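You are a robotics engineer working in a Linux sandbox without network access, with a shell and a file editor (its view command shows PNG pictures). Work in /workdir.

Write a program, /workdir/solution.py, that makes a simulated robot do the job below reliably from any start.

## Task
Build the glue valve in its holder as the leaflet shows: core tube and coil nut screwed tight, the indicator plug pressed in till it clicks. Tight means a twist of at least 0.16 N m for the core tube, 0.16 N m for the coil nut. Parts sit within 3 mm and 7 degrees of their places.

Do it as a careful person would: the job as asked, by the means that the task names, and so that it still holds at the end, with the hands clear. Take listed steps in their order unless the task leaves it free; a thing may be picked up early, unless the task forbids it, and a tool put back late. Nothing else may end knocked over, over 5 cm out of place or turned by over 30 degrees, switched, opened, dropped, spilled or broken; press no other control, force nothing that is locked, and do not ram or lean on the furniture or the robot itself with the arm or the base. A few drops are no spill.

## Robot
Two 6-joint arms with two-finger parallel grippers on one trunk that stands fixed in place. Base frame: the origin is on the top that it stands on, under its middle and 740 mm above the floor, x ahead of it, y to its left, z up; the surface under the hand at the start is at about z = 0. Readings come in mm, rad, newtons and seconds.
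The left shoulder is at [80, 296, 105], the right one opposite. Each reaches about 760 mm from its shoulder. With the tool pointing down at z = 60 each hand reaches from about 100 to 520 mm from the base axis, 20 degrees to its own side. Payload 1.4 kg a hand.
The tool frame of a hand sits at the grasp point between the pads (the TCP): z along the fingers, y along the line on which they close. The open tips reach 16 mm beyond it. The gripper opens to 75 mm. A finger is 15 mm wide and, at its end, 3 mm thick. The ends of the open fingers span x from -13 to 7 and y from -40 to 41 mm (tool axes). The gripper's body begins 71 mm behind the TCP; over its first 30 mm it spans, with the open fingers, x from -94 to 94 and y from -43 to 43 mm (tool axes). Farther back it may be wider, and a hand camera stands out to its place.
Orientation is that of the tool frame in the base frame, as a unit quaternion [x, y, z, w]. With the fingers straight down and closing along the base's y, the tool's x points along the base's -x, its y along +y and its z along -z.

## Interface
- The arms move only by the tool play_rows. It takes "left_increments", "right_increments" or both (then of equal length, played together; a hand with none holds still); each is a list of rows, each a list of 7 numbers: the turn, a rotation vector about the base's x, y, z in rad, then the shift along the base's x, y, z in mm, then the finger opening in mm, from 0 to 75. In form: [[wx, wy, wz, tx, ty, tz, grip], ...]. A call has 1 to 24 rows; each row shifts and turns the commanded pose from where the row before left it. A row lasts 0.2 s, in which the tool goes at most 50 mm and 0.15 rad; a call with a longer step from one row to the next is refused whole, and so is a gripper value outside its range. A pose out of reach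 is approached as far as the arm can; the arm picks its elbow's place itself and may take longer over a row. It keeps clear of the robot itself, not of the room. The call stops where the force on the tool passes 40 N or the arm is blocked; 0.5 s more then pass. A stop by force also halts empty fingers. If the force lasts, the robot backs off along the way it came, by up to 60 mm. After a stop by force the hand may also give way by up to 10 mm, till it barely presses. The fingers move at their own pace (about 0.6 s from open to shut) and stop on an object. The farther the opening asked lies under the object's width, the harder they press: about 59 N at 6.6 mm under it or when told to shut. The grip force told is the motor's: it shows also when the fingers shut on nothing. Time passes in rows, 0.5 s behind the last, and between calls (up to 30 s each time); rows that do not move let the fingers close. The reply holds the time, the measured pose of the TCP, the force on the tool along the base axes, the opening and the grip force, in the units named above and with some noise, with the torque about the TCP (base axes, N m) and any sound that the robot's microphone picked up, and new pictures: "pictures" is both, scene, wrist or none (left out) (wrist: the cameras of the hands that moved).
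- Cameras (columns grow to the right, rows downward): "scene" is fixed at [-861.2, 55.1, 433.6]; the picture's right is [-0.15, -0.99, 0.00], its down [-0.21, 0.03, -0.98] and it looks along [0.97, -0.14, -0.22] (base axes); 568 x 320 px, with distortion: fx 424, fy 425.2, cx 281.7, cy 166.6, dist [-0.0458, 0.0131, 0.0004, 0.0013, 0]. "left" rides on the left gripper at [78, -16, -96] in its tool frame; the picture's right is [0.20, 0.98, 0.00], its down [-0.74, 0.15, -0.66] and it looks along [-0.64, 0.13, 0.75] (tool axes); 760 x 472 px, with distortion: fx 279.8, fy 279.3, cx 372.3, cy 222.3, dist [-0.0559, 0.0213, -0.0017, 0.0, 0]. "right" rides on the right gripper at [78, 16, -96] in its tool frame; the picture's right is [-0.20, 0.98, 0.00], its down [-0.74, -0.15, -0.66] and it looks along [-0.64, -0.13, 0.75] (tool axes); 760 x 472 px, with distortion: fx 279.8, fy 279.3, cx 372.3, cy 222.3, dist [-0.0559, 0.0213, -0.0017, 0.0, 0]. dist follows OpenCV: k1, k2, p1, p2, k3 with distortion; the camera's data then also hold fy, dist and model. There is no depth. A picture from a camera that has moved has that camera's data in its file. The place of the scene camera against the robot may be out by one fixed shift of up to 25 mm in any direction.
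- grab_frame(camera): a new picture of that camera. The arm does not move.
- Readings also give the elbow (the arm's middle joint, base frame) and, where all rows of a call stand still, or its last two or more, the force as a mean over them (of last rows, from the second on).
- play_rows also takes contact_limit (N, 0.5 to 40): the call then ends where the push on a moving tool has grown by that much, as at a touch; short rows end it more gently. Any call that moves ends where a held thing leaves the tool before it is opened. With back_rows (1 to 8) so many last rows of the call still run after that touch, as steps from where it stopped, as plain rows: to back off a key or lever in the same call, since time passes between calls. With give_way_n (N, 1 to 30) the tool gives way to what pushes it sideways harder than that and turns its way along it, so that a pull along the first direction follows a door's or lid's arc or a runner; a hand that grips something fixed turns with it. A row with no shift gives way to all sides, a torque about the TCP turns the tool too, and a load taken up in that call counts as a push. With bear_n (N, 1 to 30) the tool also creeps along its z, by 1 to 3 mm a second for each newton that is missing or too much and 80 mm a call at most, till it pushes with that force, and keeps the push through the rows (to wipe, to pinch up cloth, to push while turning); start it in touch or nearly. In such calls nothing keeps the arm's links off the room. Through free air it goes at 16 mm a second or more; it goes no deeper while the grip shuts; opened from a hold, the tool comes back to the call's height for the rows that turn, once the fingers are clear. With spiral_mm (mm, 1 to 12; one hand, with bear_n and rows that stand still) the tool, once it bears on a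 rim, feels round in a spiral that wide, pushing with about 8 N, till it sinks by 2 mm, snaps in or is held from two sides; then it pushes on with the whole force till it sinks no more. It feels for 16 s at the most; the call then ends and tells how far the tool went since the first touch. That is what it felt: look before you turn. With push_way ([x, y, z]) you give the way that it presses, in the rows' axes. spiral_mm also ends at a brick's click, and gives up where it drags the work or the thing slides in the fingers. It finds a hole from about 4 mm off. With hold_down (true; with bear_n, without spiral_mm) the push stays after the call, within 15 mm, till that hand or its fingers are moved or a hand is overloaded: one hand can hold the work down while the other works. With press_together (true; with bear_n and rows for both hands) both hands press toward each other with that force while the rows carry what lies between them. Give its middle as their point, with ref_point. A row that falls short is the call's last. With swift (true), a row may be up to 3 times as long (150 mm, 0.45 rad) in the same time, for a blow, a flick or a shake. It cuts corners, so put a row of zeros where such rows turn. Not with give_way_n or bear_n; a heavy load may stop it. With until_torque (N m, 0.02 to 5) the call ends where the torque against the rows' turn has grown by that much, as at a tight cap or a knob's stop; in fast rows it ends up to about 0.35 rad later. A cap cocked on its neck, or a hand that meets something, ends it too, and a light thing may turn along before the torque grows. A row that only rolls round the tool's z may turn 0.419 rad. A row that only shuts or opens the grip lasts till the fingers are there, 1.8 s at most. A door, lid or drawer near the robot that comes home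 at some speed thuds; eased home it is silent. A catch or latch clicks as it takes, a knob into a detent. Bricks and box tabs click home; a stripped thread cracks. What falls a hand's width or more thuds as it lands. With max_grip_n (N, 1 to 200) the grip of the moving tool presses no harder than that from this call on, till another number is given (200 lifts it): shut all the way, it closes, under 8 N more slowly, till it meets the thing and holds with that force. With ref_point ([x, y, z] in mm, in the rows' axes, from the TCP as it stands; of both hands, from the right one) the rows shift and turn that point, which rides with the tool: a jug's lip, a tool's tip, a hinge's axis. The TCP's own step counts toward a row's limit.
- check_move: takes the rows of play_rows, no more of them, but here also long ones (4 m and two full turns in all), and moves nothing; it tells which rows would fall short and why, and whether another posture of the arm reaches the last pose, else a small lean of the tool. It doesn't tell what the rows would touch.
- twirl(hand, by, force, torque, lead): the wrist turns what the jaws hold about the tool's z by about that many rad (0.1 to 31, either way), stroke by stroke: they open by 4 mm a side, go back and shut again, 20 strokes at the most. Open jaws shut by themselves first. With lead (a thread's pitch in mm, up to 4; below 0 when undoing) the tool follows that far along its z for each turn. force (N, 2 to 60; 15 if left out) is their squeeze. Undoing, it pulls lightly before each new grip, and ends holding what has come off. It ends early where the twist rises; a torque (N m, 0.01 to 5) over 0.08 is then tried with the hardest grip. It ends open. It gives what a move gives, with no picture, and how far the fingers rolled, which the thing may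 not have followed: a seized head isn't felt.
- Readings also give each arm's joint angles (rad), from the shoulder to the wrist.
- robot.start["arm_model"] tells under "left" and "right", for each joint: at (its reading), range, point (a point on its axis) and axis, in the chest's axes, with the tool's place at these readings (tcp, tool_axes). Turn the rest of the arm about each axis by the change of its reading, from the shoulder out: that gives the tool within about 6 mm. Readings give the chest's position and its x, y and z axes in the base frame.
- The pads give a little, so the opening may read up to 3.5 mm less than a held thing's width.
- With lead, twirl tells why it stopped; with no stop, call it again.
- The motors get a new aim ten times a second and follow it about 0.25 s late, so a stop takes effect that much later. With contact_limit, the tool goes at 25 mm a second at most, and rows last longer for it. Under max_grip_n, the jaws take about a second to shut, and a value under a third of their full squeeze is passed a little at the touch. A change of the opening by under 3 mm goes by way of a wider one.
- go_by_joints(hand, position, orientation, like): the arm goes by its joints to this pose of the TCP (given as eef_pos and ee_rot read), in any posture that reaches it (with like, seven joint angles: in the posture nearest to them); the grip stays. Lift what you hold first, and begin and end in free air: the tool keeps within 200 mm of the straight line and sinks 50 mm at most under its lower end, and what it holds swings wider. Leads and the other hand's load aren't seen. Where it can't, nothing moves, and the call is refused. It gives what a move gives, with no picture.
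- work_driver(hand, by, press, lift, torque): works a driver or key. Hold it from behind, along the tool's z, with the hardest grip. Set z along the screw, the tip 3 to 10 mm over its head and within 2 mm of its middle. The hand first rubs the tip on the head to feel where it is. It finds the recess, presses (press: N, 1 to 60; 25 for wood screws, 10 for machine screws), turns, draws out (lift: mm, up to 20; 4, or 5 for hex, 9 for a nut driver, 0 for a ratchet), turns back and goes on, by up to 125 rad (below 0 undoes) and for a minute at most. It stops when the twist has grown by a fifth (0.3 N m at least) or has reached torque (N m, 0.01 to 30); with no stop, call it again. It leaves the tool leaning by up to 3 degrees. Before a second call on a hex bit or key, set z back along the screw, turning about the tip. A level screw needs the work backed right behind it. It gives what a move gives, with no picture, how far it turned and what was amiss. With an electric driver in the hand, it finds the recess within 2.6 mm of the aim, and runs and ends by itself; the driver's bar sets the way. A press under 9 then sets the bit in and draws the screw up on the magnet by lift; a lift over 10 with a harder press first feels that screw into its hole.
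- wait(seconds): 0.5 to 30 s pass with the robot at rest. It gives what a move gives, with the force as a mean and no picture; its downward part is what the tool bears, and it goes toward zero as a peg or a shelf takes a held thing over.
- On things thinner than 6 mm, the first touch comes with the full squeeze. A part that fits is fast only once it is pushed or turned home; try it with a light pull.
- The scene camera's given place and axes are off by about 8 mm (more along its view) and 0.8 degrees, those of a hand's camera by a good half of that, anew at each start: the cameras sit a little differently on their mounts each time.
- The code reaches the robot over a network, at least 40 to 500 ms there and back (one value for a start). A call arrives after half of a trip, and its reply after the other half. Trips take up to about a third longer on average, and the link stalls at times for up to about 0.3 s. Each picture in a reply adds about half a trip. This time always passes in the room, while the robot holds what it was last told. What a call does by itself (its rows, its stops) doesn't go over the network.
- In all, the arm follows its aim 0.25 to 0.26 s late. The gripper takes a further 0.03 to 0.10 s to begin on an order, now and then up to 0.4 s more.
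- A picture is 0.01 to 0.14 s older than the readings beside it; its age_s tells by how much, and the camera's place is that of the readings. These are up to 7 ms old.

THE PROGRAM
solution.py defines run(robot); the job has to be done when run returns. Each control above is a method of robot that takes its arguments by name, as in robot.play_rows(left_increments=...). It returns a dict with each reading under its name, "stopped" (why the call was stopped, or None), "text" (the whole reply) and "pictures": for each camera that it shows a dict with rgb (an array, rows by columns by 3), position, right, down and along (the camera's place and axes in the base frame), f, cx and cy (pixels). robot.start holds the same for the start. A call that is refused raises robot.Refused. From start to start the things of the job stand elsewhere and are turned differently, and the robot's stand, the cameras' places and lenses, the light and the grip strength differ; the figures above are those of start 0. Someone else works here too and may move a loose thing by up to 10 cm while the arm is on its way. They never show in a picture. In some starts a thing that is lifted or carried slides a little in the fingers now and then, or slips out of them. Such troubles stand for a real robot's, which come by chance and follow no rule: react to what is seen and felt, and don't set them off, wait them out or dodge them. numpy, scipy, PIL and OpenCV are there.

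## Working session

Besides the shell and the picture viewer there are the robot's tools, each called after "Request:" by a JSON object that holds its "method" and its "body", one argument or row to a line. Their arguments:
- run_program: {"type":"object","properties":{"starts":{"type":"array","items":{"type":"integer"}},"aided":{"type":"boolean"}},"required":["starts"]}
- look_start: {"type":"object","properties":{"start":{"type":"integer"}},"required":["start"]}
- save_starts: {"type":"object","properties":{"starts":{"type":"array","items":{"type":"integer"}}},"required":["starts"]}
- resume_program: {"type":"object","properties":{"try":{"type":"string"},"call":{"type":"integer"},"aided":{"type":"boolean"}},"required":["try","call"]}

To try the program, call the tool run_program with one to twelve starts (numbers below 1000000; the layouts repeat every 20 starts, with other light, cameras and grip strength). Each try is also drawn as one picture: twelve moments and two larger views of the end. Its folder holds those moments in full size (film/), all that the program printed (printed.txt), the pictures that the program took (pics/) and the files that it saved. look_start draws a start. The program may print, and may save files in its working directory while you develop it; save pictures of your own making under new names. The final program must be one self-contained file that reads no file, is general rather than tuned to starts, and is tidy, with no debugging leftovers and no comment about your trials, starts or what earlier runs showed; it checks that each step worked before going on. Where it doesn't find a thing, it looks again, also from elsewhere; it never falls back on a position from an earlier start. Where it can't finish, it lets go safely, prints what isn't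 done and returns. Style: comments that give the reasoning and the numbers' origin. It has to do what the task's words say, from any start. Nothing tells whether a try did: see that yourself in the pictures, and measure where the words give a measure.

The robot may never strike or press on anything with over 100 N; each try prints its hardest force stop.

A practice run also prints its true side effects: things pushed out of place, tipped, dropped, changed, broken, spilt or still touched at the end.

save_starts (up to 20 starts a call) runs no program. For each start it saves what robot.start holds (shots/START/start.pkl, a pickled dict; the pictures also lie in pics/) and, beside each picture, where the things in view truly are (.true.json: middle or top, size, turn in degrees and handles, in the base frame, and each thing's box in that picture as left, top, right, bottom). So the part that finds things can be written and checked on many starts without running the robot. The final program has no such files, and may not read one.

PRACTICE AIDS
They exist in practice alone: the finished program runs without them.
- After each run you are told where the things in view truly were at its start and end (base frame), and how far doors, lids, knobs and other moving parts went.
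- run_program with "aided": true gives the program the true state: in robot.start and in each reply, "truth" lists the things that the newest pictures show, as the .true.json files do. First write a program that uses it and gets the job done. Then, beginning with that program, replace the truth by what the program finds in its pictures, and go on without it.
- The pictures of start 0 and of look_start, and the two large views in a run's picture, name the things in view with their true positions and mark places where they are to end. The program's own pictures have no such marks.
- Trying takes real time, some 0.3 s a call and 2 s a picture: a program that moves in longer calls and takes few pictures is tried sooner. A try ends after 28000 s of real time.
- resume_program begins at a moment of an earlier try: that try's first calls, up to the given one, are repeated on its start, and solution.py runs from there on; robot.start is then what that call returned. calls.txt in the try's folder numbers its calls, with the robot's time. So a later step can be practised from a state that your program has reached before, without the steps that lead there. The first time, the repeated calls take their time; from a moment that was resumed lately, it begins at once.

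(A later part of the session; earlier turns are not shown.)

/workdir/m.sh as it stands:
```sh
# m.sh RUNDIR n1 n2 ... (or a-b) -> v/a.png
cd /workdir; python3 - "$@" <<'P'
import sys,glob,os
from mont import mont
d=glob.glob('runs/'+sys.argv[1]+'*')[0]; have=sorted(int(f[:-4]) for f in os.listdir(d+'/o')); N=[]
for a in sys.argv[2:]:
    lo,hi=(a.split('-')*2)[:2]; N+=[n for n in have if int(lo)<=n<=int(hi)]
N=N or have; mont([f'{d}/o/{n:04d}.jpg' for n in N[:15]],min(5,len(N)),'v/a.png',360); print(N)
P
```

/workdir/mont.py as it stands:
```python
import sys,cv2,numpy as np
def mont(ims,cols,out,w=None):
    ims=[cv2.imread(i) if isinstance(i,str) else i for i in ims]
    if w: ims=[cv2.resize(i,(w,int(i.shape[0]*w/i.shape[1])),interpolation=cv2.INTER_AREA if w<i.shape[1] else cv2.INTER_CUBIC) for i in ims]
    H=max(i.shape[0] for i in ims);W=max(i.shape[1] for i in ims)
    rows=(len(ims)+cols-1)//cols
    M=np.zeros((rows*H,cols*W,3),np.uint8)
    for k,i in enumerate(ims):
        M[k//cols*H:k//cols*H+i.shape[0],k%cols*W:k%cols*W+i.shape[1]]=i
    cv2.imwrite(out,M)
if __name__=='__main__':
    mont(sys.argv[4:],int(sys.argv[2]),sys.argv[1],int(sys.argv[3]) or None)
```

```bash
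cd /workdir; grep -v "^find\|^lookout" runs/029_start2/trace.txt | grep " body" | grep "insert\|\*\*\*\|plan" | sed -n 12,70p | cut -c1-200; echo; for s in 1 5; do grep " body" runs/029_start$s/trace.txt | grep "insert\|\*\*\*\|plan" | cut -c1-200; done; cat m.sh >/dev/null; ./m.sh 029_start2 74-99
```

```text
*** body: the body does not go in
plan body 6.0 left lean 0.0 at [276. 324.  -0.] None
366 l insert body hol=0.57/0.9 bod=0.42/1.2 | xy [0.09 0.48] depth -0.7 sd [0.18 0.23 0.3 ] z 36.5 tilt 1.4 | true [375, 122, 55] foot 37 tilt 0 yaw -92
399 l insert body hol=0.57/0.7 bod=0.44/1.2 | xy [0.08 0.25] depth -0.6 sd [0.17 0.21 0.28] z 36.4 tilt 1.2 | true [375, 122, 55] foot 37 tilt 0 yaw -92
412 l insert body hol=0.57/1.6 bod=0.42/1.2 | xy [0.04 1.16] depth -0.5 sd [0.17 0.2  0.28] z 36.3 tilt 0.8 | true [376, 122, 55] foot 37 tilt 1 yaw -92
421 l insert body hol=0.57/0.7 bod=0.43/1.5 | xy [ 0.32 -0.17] depth -0.6 sd [0.16 0.19 0.27] z 36.5 tilt 0.6 | true [375, 122, 55] foot 37 tilt 1 yaw -92
443 l insert body hol=0.56/0.7 bod=0.41/0.9 | xy [-0.56  0.53] depth -0.5 sd [0.15 0.18 0.26] z 36.4 tilt 0.9 | true [375, 123, 55] foot 37 tilt 1 yaw -91
451 l insert body hol=0.56/0.9 bod=0.46/0.7 | xy [1.13 0.38] depth -0.5 sd [0.15 0.18 0.25] z 36.4 tilt 0.6 | true [375, 122, 55] foot 37 tilt 0 yaw -91
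458 l insert body hol=0.57/0.6 bod=0.41/0.7 | xy [-0.73  1.65] depth -0.4 sd [0.15 0.18 0.25] z 36.3 tilt 0.6 | true [376, 123, 55] foot 37 tilt 0 yaw -92
467 l insert body hol=0.56/0.4 bod=0.38/0.7 | xy [ 1.69 -0.62] depth -0.3 sd [0.15 0.18 0.25] z 36.2 tilt 0.3 | true [374, 121, 55] foot 37 tilt 1 yaw -92
476 l insert body hol=0.57/0.8 bod=0.43/0.5 | xy [0.93 1.35] depth -0.4 sd [0.14 0.17 0.25] z 36.3 tilt 0.2 | true [376, 122, 55] foot 37 tilt 0 yaw -92
490 l insert body hol=0.56/1.1 bod=0.44/1.1 | xy [-0.68 -0.8 ] depth -0.3 sd [0.15 0.18 0.26] z 36.2 tilt 0.6 | true [374, 123, 55] foot 37 tilt 0 yaw -91
*** body: the body does not go in
plan body 6.0 left lean 0.0 at [298. 320.  -0.] None
571 l insert body hol=0.69/0.9 bod=0.48/1.1 | xy [0.43 0.22] depth -0.7 sd [0.25 0.18 0.37] z 36.6 tilt 1.0 | true [376, 122, 55] foot 37 tilt 0 yaw -90
607 l insert body hol=0.68/0.5 bod=0.49/0.8 | xy [0.38 0.29] depth -0.5 sd [0.17 0.15 0.24] z 36.4 tilt 0.9 | true [375, 122, 55] foot 37 tilt 0 yaw -90
619 l insert body hol=0.69/0.9 bod=0.49/1.1 | xy [-0.25  0.72] depth -0.3 sd [0.17 0.14 0.23] z 36.2 tilt 0.5 | true [376, 123, 55] foot 37 tilt 1 yaw -90
627 l insert body hol=0.68/1.1 bod=0.50/1.0 | xy [ 0.02 -1.09] depth -0.5 sd [0.16 0.14 0.22] z 36.4 tilt 0.7 | true [374, 123, 55] foot 37 tilt 0 yaw -90
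638 l insert body hol=0.69/0.7 bod=0.46/1.1 | xy [-0.62  0.38] depth -0.4 sd [0.15 0.13 0.21] z 36.3 tilt 0.7 | true [375, 124, 55] foot 37 tilt 1 yaw -90
656 l insert body hol=0.68/0.5 bod=0.49/0.3 | xy [0.57 0.32] depth -0.4 sd [0.14 0.13 0.19] z 36.4 tilt 0.2 | true [375, 122, 55] foot 37 tilt 0 yaw -90
664 l insert body hol=0.71/1.1 bod=0.49/0.8 | xy [-0.96  1.33] depth -0.6 sd [0.14 0.13 0.19] z 36.5 tilt 0.7 | true [376, 124, 55] foot 37 tilt 0 yaw -90
671 l insert body hol=0.68/0.7 bod=0.52/0.5 | xy [ 1.08 -1.39] depth -0.5 sd [0.14 0.13 0.19] z 36.5 tilt 0.3 | true [374, 122, 55] foot 37 tilt 0 yaw -90
682 l insert body hol=0.69/1.2 bod=0.50/0.6 | xy [1.72 1.91] depth -0.6 sd [0.13 0.13 0.19] z 36.5 tilt 0.5 | true [377, 121, 55] foot 37 tilt 1 yaw -90
690 l insert body hol=0.70/0.9 bod=0.49/1.4 | xy [-0.98 -0.51] depth -0.5 sd [0.13 0.12 0.18] z 36.4 tilt 0.6 | true [374, 124, 55] foot 37 tilt 0 yaw -90
*** body: the body does not go in
plan body 5.0 left lean -15.0 at [298. 328.  -0.] None
770 l insert body hol=0.62/0.7 bod=0.51/0.9 | xy [1.62 0.92] depth -2.5 sd [0.19 0.21 0.44] z 38.4 tilt 1.3 | true [376, 122, 56] foot 36 tilt 3 yaw -90
821 l insert body hol=0.61/1.7 bod=0.52/0.6 | xy [1.79 0.88] depth -2.5 sd [0.17 0.17 0.34] z 38.5 tilt 1.2 | true [376, 122, 56] foot 36 tilt 3 yaw -90
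869 l insert body hol=0.58/1.3 bod=0.44/0.7 | xy [3.57 1.68] depth -1.4 sd [0.17 0.21 0.37] z 37.3 tilt 2.3 | true [377, 119, 56] foot 37 tilt 2 yaw -89
917 l insert body hol=0.60/2.7 bod=0.48/1.2 | xy [ 0.81 -1.05] depth -0.2 sd [0.16 0.17 0.31] z 36.1 tilt 2.3 | true [375, 122, 55] foot 36 tilt 2 yaw -90
965 l insert body hol=0.63/1.7 bod=0.43/0.6 | xy [-0.63  0.18] depth -0.6 sd [0.15 0.16 0.3 ] z 36.5 tilt 1.7 | true [376, 124, 55] foot 36 tilt 2 yaw -90
1013 l insert body hol=0.60/1.3 bod=0.44/0.5 | xy [ 0.61 -0.53] depth 7.9 sd [0.15 0.14 0.29] z 28.0 tilt 2.8 | true [375, 123, 46] foot 27 tilt 3 yaw -90
1015 l insert body hol=0.61/0.6 bod=0.45/0.6 | xy [ 0.6  -0.07] depth 9.1 sd [0.15 0.14 0.3 ] z 26.9 tilt 0.4 | true [375, 123, 45] foot 27 tilt 0 yaw -89
*** ok body 26.0 0

plan body 4.2 right lean -7.0 at [298. -26.  -0.] None
*** body: the right arm stopped: stopped in row 9 (right hand): the held thing left the tool; the commanded pose is now the measured one
*** body: the right arm stopped: the body slipped out
plan body 5.7 right lean -15.0 at [296. -28.  -0.] None
117 r insert body hol=0.62/1.7 bod=0.52/0.6 | xy [0.04 0.09] depth -0.5 sd [0.18 0.16 0.42] z 36.2 tilt 1.0 | true [376, -176, 55] foot 37 tilt 1 yaw -92
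131 r insert body hol=0.61/1.1 bod=0.52/0.7 | xy [-0.21 -0.2 ] depth -0.7 sd [0.16 0.16 0.41] z 36.4 tilt 1.0 | true [376, -176, 55] foot 37 tilt 1 yaw -92
143 r insert body hol=0.62/1.5 bod=0.48/0.8 | xy [-0.46  1.75] depth -0.7 sd [0.15 0.14 0.39] z 36.4 tilt 0.5 | true [378, -176, 55] foot 37 tilt 0 yaw -92
151 r insert body hol=0.60/1.5 bod=0.49/0.6 | xy [ 0.19 -0.22] depth -0.9 sd [0.14 0.14 0.38] z 36.6 tilt 0.7 | true [376, -176, 55] foot 37 tilt 1 yaw -91
168 r insert body hol=0.62/1.2 bod=0.53/0.6 | xy [-0.85  0.16] depth -0.8 sd [0.13 0.13 0.37] z 36.5 tilt 0.9 | true [376, -175, 55] foot 37 tilt 1 yaw -91
189 r insert body hol=0.61/1.3 bod=0.50/0.6 | xy [0.61 0.49] depth -0.8 sd [0.13 0.13 0.35] z 36.5 tilt 0.5 | true [376, -177, 55] foot 37 tilt 0 yaw -91
199 r insert body hol=0.62/1.0 bod=0.49/0.5 | xy [-1.05  1.39] depth -0.6 sd [0.13 0.13 0.35] z 36.3 tilt 0.4 | true [377, -175, 55] foot 37 tilt 0 yaw -91
208 r insert body hol=0.63/1.5 bod=0.53/1.0 | xy [ 1.48 -0.72] depth -0.4 sd [0.13 0.13 0.35] z 36.1 tilt 1.1 | true [375, -177, 55] foot 36 tilt 1 yaw -91
225 r insert body hol=0.63/1.1 bod=0.48/0.6 | xy [0.65 1.87] depth -0.7 sd [0.12 0.13 0.35] z 36.4 tilt 1.1 | true [377, -177, 55] foot 37 tilt 1 yaw -91
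234 r insert body hol=0.62/0.9 bod=0.49/0.8 | xy [-1.73 -0.55] depth -0.7 sd [0.12 0.12 0.34] z 36.4 tilt 0.2 | true [375, -175, 55] foot 37 tilt 0 yaw -91
*** body: the body does not go in
plan body 5.7 right lean 0.0 at [ 215. -295.   -0.] None
315 r insert body hol=0.57/0.6 bod=0.32/0.9 | xy [-0.   -0.28] depth -1.1 sd [0.23 0.23 0.56] z 36.7 tilt 1.5 | true [376, -175, 55] foot 37 tilt 0 yaw -87
366 r insert body hol=0.57/0.9 bod=0.30/0.6 | xy [ 0.13 -0.09] depth -1.0 sd [0.18 0.19 0.33] z 36.6 tilt 0.9 | true [376, -176, 55] foot 36 tilt 1 yaw -86
382 r insert body hol=0.57/1.0 bod=0.34/1.2 | xy [-0.17  1.04] depth -0.9 sd [0.18 0.2  0.32] z 36.5 tilt 1.0 | true [377, -175, 55] foot 36 tilt 1 yaw -86
415 r insert body hol=0.59/0.6 bod=0.33/0.8 | xy [ 0.05 -0.91] depth -1.0 sd [0.17 0.19 0.3 ] z 36.6 tilt 1.2 | true [375, -175, 55] foot 37 tilt 1 yaw -86
429 r insert body hol=0.53/0.8 bod=0.39/1.6 | xy [-1.26  0.79] depth -1.2 sd [0.33 0.35 0.88] z 36.8 tilt 0.4 | true [376, -175, 55] foot 36 tilt 1 yaw -86
438 r insert body hol=0.54/0.6 bod=0.38/0.9 | xy [0.41 0.5 ] depth -0.6 sd [0.21 0.21 0.41] z 36.2 tilt 0.9 | true [376, -176, 55] foot 37 tilt 0 yaw -86
462 r insert body hol=0.57/1.0 bod=0.38/0.8 | xy [-1.16  0.82] depth -0.5 sd [0.17 0.17 0.3 ] z 36.0 tilt 0.6 | true [376, -175, 55] foot 37 tilt 0 yaw -86
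510 r insert body hol=0.58/0.8 bod=0.38/0.6 | xy [ 0.76 -0.75] depth -0.1 sd [0.15 0.15 0.27] z 35.7 tilt 1.1 | true [375, -177, 55] foot 37 tilt 0 yaw -86
528 r insert body hol=0.56/0.5 bod=0.39/0.6 | xy [0.77 1.51] depth -0.2 sd [0.15 0.15 0.27] z 35.8 tilt 1.1 | true [377, -177, 55] foot 37 tilt 0 yaw -86
536 r insert body hol=0.57/0.6 bod=0.41/0.6 | xy [-1.34 -1.39] depth -0.2 sd [0.14 0.14 0.26] z 35.8 tilt 0.5 | true [374, -175, 55] foot 37 tilt 0 yaw -87
*** body: the body does not go in
*** body: the right arm stopped: it fell short of its aim
plan body 5.0 right lean 15.0 at [ 235. -275.   -0.] None
*** body: the right arm stopped: the body slipped out
plan body 5.6 right lean 0.0 at [ 238. -274.   -0.] None
620 r insert body hol=0.63/1.2 bod=0.59/0.5 | xy [-0.05  0.07] depth -1.4 sd [0.23 0.14 0.4 ] z 36.9 tilt 0.5 | true [376, -177, 55] foot 37 tilt 0 yaw -91
629 r insert body hol=0.63/0.8 bod=0.59/1.0 | xy [ 0.03 -0.2 ] depth -0.9 sd [0.19 0.13 0.3 ] z 36.5 tilt 0.6 | true [375, -177, 55] foot 37 tilt 0 yaw -91
639 r insert body hol=0.63/0.9 bod=0.59/0.8 | xy [-0.25  1.41] depth -0.8 sd [0.18 0.13 0.28] z 36.4 tilt 0.4 | true [377, -176, 55] foot 37 tilt 0 yaw -90
646 r insert body hol=0.63/0.9 bod=0.60/0.6 | xy [-0.45 -0.01] depth -0.9 sd [0.17 0.12 0.27] z 36.5 tilt 0.6 | true [376, -176, 55] foot 37 tilt 1 yaw -90
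653 r insert body hol=0.63/0.9 bod=0.60/0.6 | xy [-0.65  0.04] depth -1.0 sd [0.16 0.12 0.27] z 36.6 tilt 0.6 | true [376, -176, 55] foot 37 tilt 1 yaw -91
661 r insert body hol=0.63/0.8 bod=0.56/0.7 | xy [0.85 0.55] depth -0.9 sd [0.17 0.13 0.27] z 36.5 tilt 0.6 | true [376, -177, 55] foot 37 tilt 0 yaw -90
668 r insert body hol=0.63/0.8 bod=0.57/0.9 | xy [-1.18  1.36] depth -1.1 sd [0.16 0.12 0.27] z 36.6 tilt 0.5 | true [377, -175, 55] foot 37 tilt 0 yaw -90
686 r insert body hol=0.64/0.7 bod=0.61/0.4 | xy [ 1.33 -0.63] depth -0.8 sd [0.16 0.12 0.27] z 36.4 tilt 1.1 | true [375, -178, 55] foot 37 tilt 1 yaw -91
693 r insert body hol=0.63/1.0 bod=0.56/0.6 | xy [0.91 1.55] depth -0.8 sd [0.15 0.12 0.26] z 36.4 tilt 0.7 | true [377, -177, 55] foot 37 tilt 0 yaw -90
711 r insert body hol=0.62/1.5 bod=0.56/1.0 | xy [-1.59 -1.33] depth -1.0 sd [0.16 0.12 0.27] z 36.5 tilt 1.1 | true [374, -175, 55] foot 37 tilt 0 yaw -90
*** body: the body does not go in
plan body 5.6 right lean 0.0 at [ 188. -108.    0.] None
775 r insert body hol=0.65/2.0 bod=0.48/0.8 | xy [-0.23 -0.49] depth -1.3 sd [0.19 0.15 0.3 ] z 36.9 tilt 0.8 | true [376, -177, 55] foot 37 tilt 1 yaw -90
788 r insert body hol=0.65/1.2 bod=0.44/0.8 | xy [0.06 0.32] depth -1.2 sd [0.18 0.14 0.27] z 36.8 tilt 0.7 | true [376, -177, 55] foot 36 tilt 1 yaw -90
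797 r insert body hol=0.64/0.9 bod=0.47/0.7 | xy [-0.26  1.29] depth -1.1 sd [0.16 0.13 0.25] z 36.7 tilt 0.6 | true [377, -177, 55] foot 36 tilt 1 yaw -89
815 r insert body hol=0.64/1.1 bod=0.46/0.9 | xy [-0.05 -0.69] depth -1.4 sd [0.16 0.13 0.24] z 37.0 tilt 1.1 | true [375, -177, 55] foot 36 tilt 1 yaw -90
823 r insert body hol=0.65/0.9 bod=0.59/0.9 | xy [-0.93  0.56] depth -1.5 sd [0.15 0.12 0.23] z 37.2 tilt 0.8 | true [376, -176, 55] foot 37 tilt 0 yaw -90
841 r insert body hol=0.65/1.1 bod=0.49/0.7 | xy [ 1.05 -0.3 ] depth -1.4 sd [0.14 0.12 0.22] z 37.1 tilt 1.1 | true [376, -178, 55] foot 37 tilt 1 yaw -89
858 r insert body hol=0.63/1.4 bod=0.58/0.6 | xy [-1.55  1.92] depth -1.3 sd [0.14 0.12 0.21] z 36.9 tilt 0.5 | true [377, -175, 55] foot 37 tilt 0 yaw -90
906 r insert body hol=0.65/1.0 bod=0.53/1.1 | xy [ 0.94 -1.03] depth -1.2 sd [0.13 0.11 0.2 ] z 36.9 tilt 1.5 | true [375, -178, 55] foot 36 tilt 1 yaw -90
939 r insert body hol=0.64/0.8 bod=0.51/0.6 | xy [1.07 1.11] depth -1.2 sd [0.13 0.11 0.19] z 36.9 tilt 1.2 | true [377, -178, 55] foot 37 tilt 1 yaw -90
957 r insert body hol=0.66/0.6 bod=0.53/0.7 | xy [-1.43 -0.55] depth -1.3 sd [0.13 0.11 0.19] z 37.0 tilt 1.2 | true [375, -175, 55] foot 37 tilt 1 yaw -90
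*** body: the body does not go in
plan body 5.7 right lean -7.0 at [ 186. -111.   -0.] None
1052 r insert body hol=0.68/1.9 bod=0.51/0.8 | xy [-0.13  0.22] depth -1.5 sd [0.14 0.18 0.33] z 37.2 tilt 0.7 | true [376, -177, 55] foot 37 tilt 1 yaw -90
1080 r insert body hol=0.65/1.6 bod=0.48/0.9 | xy [-0.23  0.75] depth -0.4 sd [0.15 0.17 0.3 ] z 36.2 tilt 0.4 | true [376, -177, 55] foot 37 tilt 0 yaw -90
1093 r insert body hol=0.68/1.8 bod=0.49/0.6 | xy [-0.32  0.83] depth -0.6 sd [0.12 0.15 0.25] z 36.3 tilt 0.2 | true [376, -177, 55] foot 37 tilt 0 yaw -90
1101 r insert body hol=0.61/1.8 bod=0.41/0.8 | xy [ 0.23 -0.36] depth 8.0 sd [0.12 0.14 0.24] z 27.7 tilt 1.5 | true [375, -177, 47] foot 28 tilt 1 yaw -90
1103 r insert body hol=0.60/1.9 bod=0.46/0.8 | xy [ 0.26 -0.48] depth 10.9 sd [0.12 0.15 0.28] z 24.9 tilt 0.2 | true [375, -177, 44] foot 26 tilt 0 yaw -90
*** ok body 26.0 0
plan body 3.6 left lean 0.0 at [308. 161.  -0.] None
106 l insert body hol=0.67/2.4 bod=0.56/0.4 | xy [-0.66 -0.48] depth 8.1 sd [0.15 0.28 0.42] z 27.7 tilt 2.5 | true [325, 23, 46] foot 27 tilt 2 yaw -90
108 l insert body hol=0.68/1.5 bod=0.55/0.2 | xy [-0.52 -0.28] depth 10.3 sd [0.15 0.29 0.41] z 25.5 tilt 0.4 | true [325, 23, 44] foot 26 tilt 0 yaw -90
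*** ok body 26.0 0
[74, 76, 85, 87, 93, 97, 99]
```

View /workdir/v/a.png

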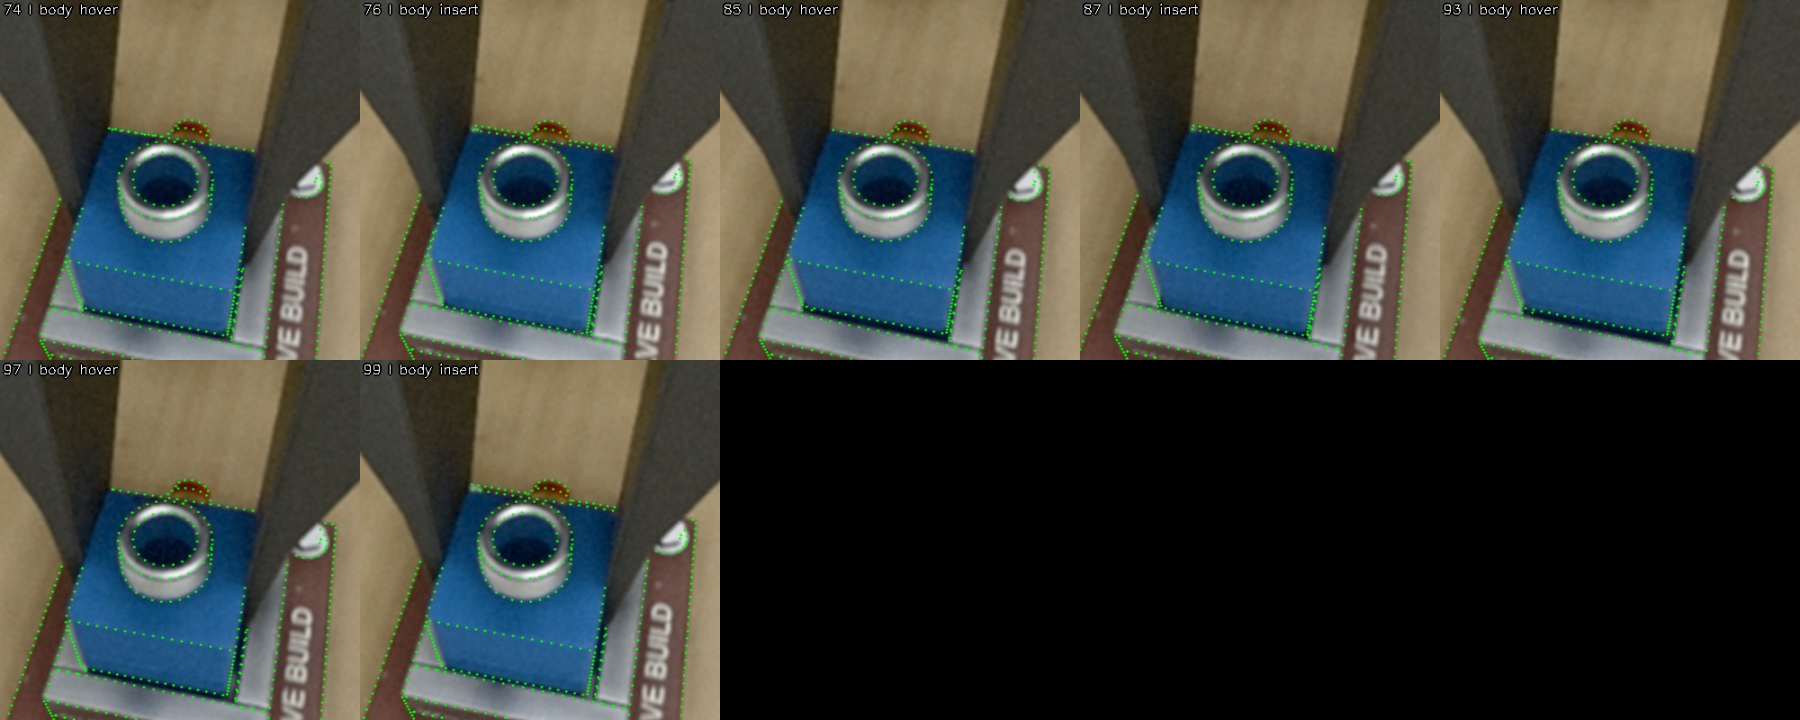

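```bash
cd /workdir; grep -l spiral runs/*/solution.py dev/* 2>/dev/null; ls runs | tr '\n' ' '
```

```text
002_start1 003_start1 004_start1 005_start1 006_start1 007_start1 008_start0 008_start1 008_start2 008_start3 008_start4 008_start5 008_start6 008_start7 008_start8 008_start9 009_start10 009_start11 009_start12 009_start13 009_start14 009_start15 009_start16 009_start17 009_start18 009_start19 010_start1 010_start4 011_start1 012_start1 013_start1 014_start1 015_start1 016_start1 017_start1 018_start1 019_start1 020_start1 021_start1 022_start1 023_start1 024_start1 025_start1 026_start1 027_start1 028_start1 029_start1 029_start2 029_start3 029_start5 
```

```bash
cd /workdir; for f in runs/0[012]*/trace.txt; do n=$(grep -c "insert body" $f); [ "$n" != 0 ] && { echo $f $n; grep "insert body" $f | tail -2 | cut -c1-190; }; done; grep -h "holder" -A12 shots/2/pics/*scene.true.json | head -40
```

```text
runs/029_start1/trace.txt 45
1101 r insert body hol=0.61/1.8 bod=0.41/0.8 | xy [ 0.23 -0.36] depth 8.0 sd [0.12 0.14 0.24] z 27.7 tilt 1.5 | true [375, -177, 47] foot 28 tilt 1 yaw -90
1103 r insert body hol=0.60/1.9 bod=0.46/0.8 | xy [ 0.26 -0.48] depth 10.9 sd [0.12 0.15 0.28] z 24.9 tilt 0.2 | true [375, -177, 44] foot 26 tilt 0 yaw -90
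runs/029_start2/trace.txt 37
1013 l insert body hol=0.60/1.3 bod=0.44/0.5 | xy [ 0.61 -0.53] depth 7.9 sd [0.15 0.14 0.29] z 28.0 tilt 2.8 | true [375, 123, 46] foot 27 tilt 3 yaw -90
1015 l insert body hol=0.61/0.6 bod=0.45/0.6 | xy [ 0.6  -0.07] depth 9.1 sd [0.15 0.14 0.3 ] z 26.9 tilt 0.4 | true [375, 123, 45] foot 27 tilt 0 yaw -89
runs/029_start5/trace.txt 2
106 l insert body hol=0.67/2.4 bod=0.56/0.4 | xy [-0.66 -0.48] depth 8.1 sd [0.15 0.28 0.42] z 27.7 tilt 2.5 | true [325, 23, 46] foot 27 tilt 2 yaw -90
108 l insert body hol=0.68/1.5 bod=0.55/0.2 | xy [-0.52 -0.28] depth 10.3 sd [0.15 0.29 0.41] z 25.5 tilt 0.4 | true [325, 23, 44] foot 26 tilt 0 yaw -90
```

```bash
cd /workdir; for s in 1 2 5; do echo == $s; grep -v " body" runs/029_start$s/trace.txt | grep "insert\|\*\*\*\|plan\|CHECK" | cut -c1-175 | awk '!seen[$0]++' | head -52; done
```

```text
== 1
*** ! play_rows stopped in row 9 (right hand): the held thing left the tool; the commanded pose is now the measured one []
*** ! play_rows None ['right hand out of reach, approached as far as the arm can: row 1 (row 1: the arm would meet the other arm; short by 7.0 mm and 0.017 rad)']
CHECKPOINT nozzle 1107
plan nozzle 8.1 right lean 0.0 at [ 326. -191.   -0.] None
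*** nozzle: the nozzle does not sit in the fingers as planned
plan nozzle 6.7 right lean 0.0 at [ 271. -275.   -0.] None
1175 r insert nozzle hol=0.66/1.6 bod=0.59/0.9 noz=0.58/0.7 | xy [ 0.01 -0.56] depth 4.4 sd [0.32 0.14 0.59] z 35.2 tilt 1.1 | true [374, -170, 52] foot 35 tilt 2 yaw -150
*** ok nozzle 14.0 0
CHECKPOINT needle 1179
plan needle 12.2 left lean -60.0 at [399. 186.   6.] None
1226 l insert needle hol=0.69/1.6 bod=0.61/1.0 nee=0.51/0.5 | xy [-0.51 -0.21] depth 3.7 sd [0.32 0.21 0.55] z 41.8 tilt 1.3 | true [374, -170, 66] foot 42 tilt 1 yaw 100
1228 l insert needle hol=0.66/2.2 nee=0.47/0.2 bod=0.63/1.1 | xy [-0.88 -0.26] depth 3.4 sd [0.32 0.2  0.56] z 42.2 tilt 0.7 | true [374, -169, 66] foot 42 tilt 1 yaw 100
*** ok needle 38.0 2
CHECKPOINT spring 1232
plan spring 6.0 right lean 15.0 at [450.  -5.  24.] None
1305 r insert spring hol=0.70/1.1 spr=0.71/0.7 nee=0.56/0.6 | xy [ 0.29 -0.7 ] depth 7.2 sd [0.42 0.2  0.42] z 78.3 tilt 3.4 | true [374, -171, 88] foot 78 tilt 2 yaw -104
*** ok spring 78.0 2
CHECKPOINT tube 1309
plan tube 3.8 right lean 8.0 at [272.  43.  -0.] None
1346 r insert tube hol=0.66/0.8 tub=0.49/0.4 bod=0.52/0.9 | xy [ 0.06 -0.6 ] depth -15.8 sd [0.35 0.22 0.43] z 76.6 tilt 1.6 | true [375, -170, 110] foot 77 tilt 1 yaw 7
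1353 r insert tube hol=0.67/0.5 tub=0.44/1.0 bod=0.53/0.8 | xy [-0.15 -0.03] depth 6.5 sd [0.32 0.18 0.41] z 54.3 tilt 1.0 | true [375, -170, 88] foot 55 tilt 0 yaw 7
*** ok tube 52.0 0
CHECKPOINT coil 1480
plan coil 4.9 right lean -7.0 at [ 406. -435.   -0.] None
1514 r insert coil hol=0.67/1.2 coi=0.41/1.3 tub=0.37/0.6 | xy [-0.6  -0.27] depth 8.4 sd [0.19 0.23 0.42] z 93.4 tilt 2.2 | true [375, -156, 110] foot 90 tilt 4 yaw -89
1516 r insert coil hol=0.70/0.5 coi=0.44/1.3 tub=0.45/0.9 | xy [-0.74  0.27] depth 34.6 sd [0.19 0.23 0.46] z 67.3 tilt 0.4 | true [375, -156, 84] foot 65 tilt 2 yaw -89
*** ok coil 66.0 0
CHECKPOINT nut 1520
plan nut 3.9 right lean 8.0 at [ 275. -184.   -1.] None
1553 r insert nut hol=0.65/0.7 nut=0.61/0.5 tub=0.41/0.2 | xy [-0.38 -0.01] depth 6.1 sd [0.31 0.18 0.41] z 110.9 tilt 1.7 | true [375, -170, 119] foot 111 tilt 1 yaw -126
*** nut: a straight move leaves the reach of the right arm
*** Not done: nut, plug (the nut is not in place)
*** real 2644 cpu 231 sim 3016.4
== 2
CHECKPOINT nozzle 1019
plan nozzle 7.4 left lean 0.0 at [383. 443.   0.] None
1054 l insert nozzle hol=0.67/0.8 noz=0.41/0.4 bod=0.58/0.8 | xy [ 0.27 -0.31] depth 2.0 sd [0.25 1.74 1.9 ] z 37.8 tilt 1.2 | true [375, 130, 55] foot 38 tilt 1 yaw -95
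1092 l insert nozzle hol=0.67/1.1 bod=0.55/0.8 noz=0.41/0.4 | xy [-0.45 -0.36] depth 2.5 sd [0.21 1.57 2.24] z 37.5 tilt 6.2 | true [375, 130, 55] foot 38 tilt 1 yaw -93
1140 l insert nozzle hol=0.68/1.5 bod=0.60/0.4 noz=0.32/1.1 | xy [-0.54  0.33] depth 2.6 sd [ 0.81  6.85 11.06] z 37.4 tilt 5.9 | true [375, 130, 55] foot 38 tilt 1 yaw -95
1188 l insert nozzle hol=0.68/0.8 bod=0.49/0.9 noz=0.66/0.1 | xy [-0.67 -0.47] depth 3.2 sd [0.34 2.07 2.35] z 36.8 tilt 3.3 | true [374, 130, 55] foot 38 tilt 3 yaw -97
*** ok nozzle 14.0 0
CHECKPOINT needle 1192
*** plan needle 12.9 right lean 90.0 at [298.  33.   6.] [263. -74.   6.]
plan needle 8.0 left lean -52.0 at [261. -76.   8.] None
*** needle: the needle is not seen where it was
plan needle 11.3 left lean -52.0 at [195. -15.   6.] None
1278 l insert needle hol=0.70/0.8 bod=0.58/1.3 nee=0.45/0.4 | xy [-0.97  0.08] depth 4.4 sd [0.28 0.21 0.73] z 41.5 tilt 0.7 | true [375, 130, 68] foot 44 tilt 1 yaw 104
1280 l insert needle hol=0.70/1.2 bod=0.54/0.9 nee=0.45/0.3 | xy [-0.95  0.21] depth 4.6 sd [0.28 0.2  0.72] z 41.3 tilt 0.4 | true [375, 130, 68] foot 43 tilt 1 yaw 104
*** ok needle 38.0 2
CHECKPOINT spring 1284
plan spring 4.7 left lean 8.0 at [450. 344.  24.] None
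*** spring: the spring is not seen where it was
plan spring 5.1 left lean 8.0 at [466. 347.  24.] None
1330 l insert spring hol=0.67/1.1 nee=0.53/0.5 spr=0.46/1.7 | xy [-0.67 -1.61] depth 11.8 sd [1.18 0.65 1.42] z 74.0 tilt 0.7 | true [374, 129, 88] foot 79 tilt 3 yaw -152
*** ok spring 78.0 2
CHECKPOINT tube 1334
plan tube 4.0 left lean -15.0 at [204. 147.   0.] None
1375 l insert tube hol=0.62/1.4 tub=0.59/0.8 bod=0.47/0.8 | xy [-1.   -0.35] depth -15.8 sd [0.23 0.26 0.51] z 76.8 tilt 1.4 | true [375, 130, 110] foot 77 tilt 1 yaw -112
1384 l insert tube hol=0.60/1.2 tub=0.56/0.7 bod=0.46/1.0 | xy [-0.01  0.02] depth 6.2 sd [0.2  0.23 0.48] z 54.9 tilt 1.0 | true [375, 129, 88] foot 55 tilt 1 yaw -111
*** ok tube 52.0 0
CHECKPOINT coil 1518
plan coil 8.4 left lean 15.0 at [401. -44.  -0.] None
1565 l insert coil hol=0.60/1.1 coi=0.48/1.0 tub=0.44/0.4 | xy [ 0.03 -0.31] depth 8.9 sd [0.29 0.25 0.38] z 93.3 tilt 2.0 | true [374, 143, 111] foot 92 tilt 2 yaw -84
1567 l insert coil hol=0.60/1.0 coi=0.52/0.9 tub=0.48/0.7 | xy [ 0.05 -0.15] depth 36.1 sd [0.32 0.23 0.37] z 66.1 tilt 0.1 | true [373, 143, 84] foot 66 tilt 0 yaw -83
*** ok coil 66.0 0
CHECKPOINT nut 1571
plan nut 4.5 left lean 8.0 at [332. -13.  -2.] None
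1603 l insert nut hol=0.63/0.5 nut=0.64/1.0 tub=0.50/0.4 | xy [0.59 0.96] depth 7.6 sd [0.39 0.24 0.46] z 109.6 tilt 1.6 | true [375, 130, 119] foot 110 tilt 0 yaw 32
*** nut: a straight move leaves the reach of the left arm
*** Not done: nut, plug (the nut is not in place)
*** real 2358 cpu 202 sim 2597.3
== 5
CHECKPOINT nozzle 112
plan nozzle 7.8 left lean 0.0 at [452. 253.   0.] None
172 l insert nozzle hol=0.58/0.7 bod=0.54/0.5 noz=0.49/0.3 | xy [-0.6  -0.13] depth 4.9 sd [0.38 0.23 0.65] z 34.8 tilt 2.7 | true [325, 31, 53] foot 36 tilt 0 yaw -155
*** ok nozzle 14.0 0
CHECKPOINT needle 176
*** plan needle 13.8 right lean 90.0 at [ 324. -141.    6.] [ 298. -137.    6.]
plan needle 9.6 left lean -60.0 at [ 296. -138.    7.] None
240 l insert needle hol=0.65/1.0 bod=0.52/0.7 nee=0.55/0.4 | xy [ 0.28 -0.5 ] depth 4.0 sd [0.31 0.32 0.75] z 41.5 tilt 0.8 | true [324, 30, 66] foot 42 tilt 1 yaw -26
242 l insert needle hol=0.66/0.6 bod=0.44/0.9 nee=0.53/0.4 | xy [ 0.93 -0.55] depth 4.2 sd [0.3  0.32 0.73] z 41.3 tilt 0.4 | true [324, 30, 66] foot 42 tilt 1 yaw -26
*** ok needle 38.0 1
CHECKPOINT spring 246
plan spring 4.6 left lean -15.0 at [308. 271.  24.] None
282 l insert spring hol=0.64/1.5 spr=0.64/0.5 nee=0.64/0.3 | xy [-0.54  0.04] depth 7.6 sd [0.29 0.32 0.61] z 77.9 tilt 1.1 | true [323, 30, 87] foot 78 tilt 2 yaw 51
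*** ok spring 78.0 1
CHECKPOINT tube 286
plan tube 4.2 left lean -15.0 at [229.  30.  -0.] None
319 l insert tube hol=0.63/1.7 tub=0.63/0.3 bod=0.51/0.9 | xy [-0.47 -0.49] depth -16.5 sd [0.25 0.24 0.45] z 77.3 tilt 1.8 | true [324, 29, 110] foot 77 tilt 2 yaw 10
342 l insert tube hol=0.58/1.2 tub=0.62/0.3 bod=0.54/1.2 | xy [-0.29 -0.21] depth 5.3 sd [0.21 0.2  0.44] z 55.5 tilt 0.9 | true [325, 29, 88] foot 55 tilt 1 yaw 9
344 l insert tube hol=0.58/1.3 tub=0.61/0.3 bod=0.48/0.8 | xy [-0.53 -0.16] depth 5.4 sd [0.2  0.2  0.43] z 55.5 tilt 0.3 | true [324, 30, 88] foot 55 tilt 1 yaw 9
*** ok tube 52.0 0
CHECKPOINT coil 472
plan coil 4.9 right lean 15.0 at [ 304. -216.   -0.] None
519 r insert coil hol=0.56/0.9 coi=0.52/0.5 tub=0.37/0.2 | xy [ 0.07 -0.38] depth 8.5 sd [0.23 0.29 0.37] z 93.0 tilt 1.2 | true [325, 44, 111] foot 92 tilt 2 yaw -90
521 r insert coil hol=0.55/1.2 coi=0.53/0.6 tub=0.52/0.9 | xy [ 0.23 -0.34] depth 35.7 sd [0.22 0.31 0.33] z 65.9 tilt 0.3 | true [325, 43, 84] foot 66 tilt 1 yaw -91
*** ok coil 66.0 0
CHECKPOINT nut 525
plan nut 4.5 right lean -15.0 at [203. -75.  -2.] None
611 r insert nut hol=0.66/0.9 nut=0.64/1.3 | xy [-1.26  0.23] depth 7.7 sd [0.29 0.24 0.55] z 108.8 tilt 2.7 | true [326, 32, 119] foot 110 tilt 2 yaw 128
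*** nut: a straight move leaves the reach of the left arm
*** Not done: nut, plug (the nut is not in place)
*** real 1119 cpu 102 sim 1171.7
```

```bash
cd /workdir; awk '$1>=235 && $1<=330' runs/029_start1/trace.txt | cut -c1-170; sed -n '/CHECKPOINT coil/,/CHECKPOINT nut/p' runs/029_start2/trace.txt | cut -c1-170; ./m.sh 029_start1 240-300; cp v/a.png v/b.png; ./m.sh 029_start2 1519-1572
```

```text
237 r recover body hol=0.65/1.1 bod=0.51/0.8 | xy [-2.71  0.92] depth -25.1 sd [0.14 0.15 0.39] z 60.8 tilt 0.2 | true [377, -173, 79] foot 61 tilt 0 yaw -91
241 r put_down body hol=0.68/1.2 bod=0.42/0.4 |  z 8.9 tilt 0.9 | true [204, -298, 27] foot 9 tilt 1 yaw -176
243 r put_down body hol=0.74/1.1 bod=0.43/0.5 |  z -1.0 tilt 0.8 | true [204, -297, 18] foot 0 tilt 1 yaw -176
247 r put_down body hol=0.58/1.0 bod=0.52/1.7 |  z -0.8 tilt 3.0 | true [204, -297, 18] foot 0 tilt 0 yaw -176
251 lookout (no body)
255 r expect body hol=0.64/0.9 bod=0.52/1.0 |  z -0.0 tilt 0.0 | true [204, -297, 18] foot 0 tilt 0 yaw -176
258 r expect body hol=0.59/1.1 bod=0.52/1.5 |  z -0.0 tilt 0.0 | true [204, -297, 18] foot 0 tilt 0 yaw -176
263 r expect body hol=0.58/1.5 bod=0.45/1.3 |  z -0.0 tilt 0.0 | true [204, -297, 18] foot 0 tilt 0 yaw -176
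265 r take body hol=0.58/1.6 bod=0.45/1.2 |  z -0.0 tilt 0.6 | true [204, -297, 18] foot 0 tilt 0 yaw -176
267 r expect body hol=0.60/1.6 bod=0.45/1.0 |  z 29.1 tilt 0.7 | true [205, -297, 47] foot 29 tilt 0 yaw -176
271 r expect body hol=0.59/1.3 bod=0.41/1.5 | xy [ 2.08 -1.76] depth -9.3 sd [0.3  0.35 0.81] z 44.9 tilt 2.2 | true [375, -177, 62] foot 43 tilt 2 yaw -87
285 r hover body hol=0.58/1.1 bod=0.39/1.5 | xy [-0.63  0.64] depth -3.0 sd [0.26 0.29 0.68] z 38.6 tilt 1.2 | true [377, -175, 56] foot 38 tilt 1 yaw -86
299 r hover body hol=0.59/0.9 bod=0.38/1.3 | xy [-0.4   0.55] depth -2.9 sd [0.25 0.26 0.62] z 38.5 tilt 1.2 | true [377, -175, 56] foot 38 tilt 0 yaw -87
313 r hover body hol=0.58/0.5 bod=0.37/1.2 | xy [-0.24  0.29] depth -2.7 sd [0.23 0.24 0.57] z 38.3 tilt 1.1 | true [377, -175, 56] foot 38 tilt 0 yaw -87
315 r insert body hol=0.57/0.6 bod=0.32/0.9 | xy [-0.   -0.28] depth -1.1 sd [0.23 0.23 0.56] z 36.7 tilt 1.5 | true [376, -175, 55] foot 37 tilt 0 yaw -87
319 l witnesses body hol=0.54/1.9 bod=0.35/0.3 | xy [-0.22 -0.15] depth -2.9 sd [0.33 0.31 0.41] z 38.5 tilt 1.3 | true [376, -175, 56] foot 38 tilt 0 yaw -87
CHECKPOINT coil 1518
plan coil 8.4 left lean 15.0 at [401. -44.  -0.] None
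1522 l expect coil coi=0.44/0.7 |  z -0.3 tilt 0.1 | true [408, -49, 18] foot 0 tilt 0 yaw 166
1525 l expect coil coi=0.44/1.2 |  z -0.3 tilt 0.1 | true [408, -49, 18] foot 0 tilt 0 yaw 166
1540 l expect coil coi=0.37/2.7 |  z -0.4 tilt 0.1 | true [409, -49, 18] foot -2 tilt 3 yaw 166
1545 l take coil coi=0.47/2.2 |  z -0.6 tilt 0.5 | true [410, -49, 18] foot 0 tilt 0 yaw 167
1547 l expect coil coi=0.48/1.2 |  z 26.6 tilt 0.3 | true [408, -47, 45] foot 26 tilt 1 yaw 167
1550 l expect coil hol=0.61/1.2 coi=0.48/0.7 tub=0.52/0.4 | xy [-1.25 -6.09] depth -18.6 sd [0.53 0.52 0.62] z 120.8 tilt 1.8 | true [367, 144, 140] foot 121 tilt 2 yaw -
1553 r witnesses coil hol=0.56/1.7 coi=0.56/1.8 tub=0.49/0.9 | xy [-1.07 -6.87] depth -19.4 sd [0.4  0.56 0.4 ] z 121.5 tilt 1.8 | true [367, 144, 140] foot 121 tilt 2 ya
1558 l hover coil hol=0.59/0.9 coi=0.47/0.9 tub=0.53/0.5 | xy [0.71 0.36] depth -2.2 sd [0.39 0.32 0.47] z 104.4 tilt 0.1 | true [374, 143, 122] foot 104 tilt 0 yaw -84
1559 r hover coil hol=0.57/0.7 tub=0.47/0.6 coi=0.52/0.8 | xy [0.73 0.21] depth -2.4 sd [0.33 0.33 0.38] z 104.5 tilt 0.1 | true [374, 143, 122] foot 104 tilt 0 yaw -84
1562 l hover coil hol=0.59/0.9 coi=0.48/1.0 tub=0.50/0.5 | xy [0.24 0.06] depth -2.3 sd [0.32 0.29 0.38] z 104.4 tilt 0.2 | true [374, 143, 122] foot 104 tilt 0 yaw -84
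1563 r hover coil hol=0.54/0.6 tub=0.47/0.3 coi=0.51/0.7 | xy [0.25 0.  ] depth -2.4 sd [0.3  0.31 0.34] z 104.5 tilt 0.1 | true [374, 143, 122] foot 104 tilt 0 yaw -84
1565 l insert coil hol=0.60/1.1 coi=0.48/1.0 tub=0.44/0.4 | xy [ 0.03 -0.31] depth 8.9 sd [0.29 0.25 0.38] z 93.3 tilt 2.0 | true [374, 143, 111] foot 92 tilt 2 yaw -84
1567 l insert coil hol=0.60/1.0 coi=0.52/0.9 tub=0.48/0.7 | xy [ 0.05 -0.15] depth 36.1 sd [0.32 0.23 0.37] z 66.1 tilt 0.1 | true [373, 143, 84] foot 66 tilt 0 yaw -83
1571 bring (no coil)
*** ok coil 66.0 0
CHECKPOINT nut 1571
[241, 243, 247, 251, 255, 258, 263, 265, 267, 271, 285, 299]
[1522, 1525, 1540, 1545, 1547, 1550, 1553, 1558, 1559, 1562, 1563, 1565, 1567, 1571]
```

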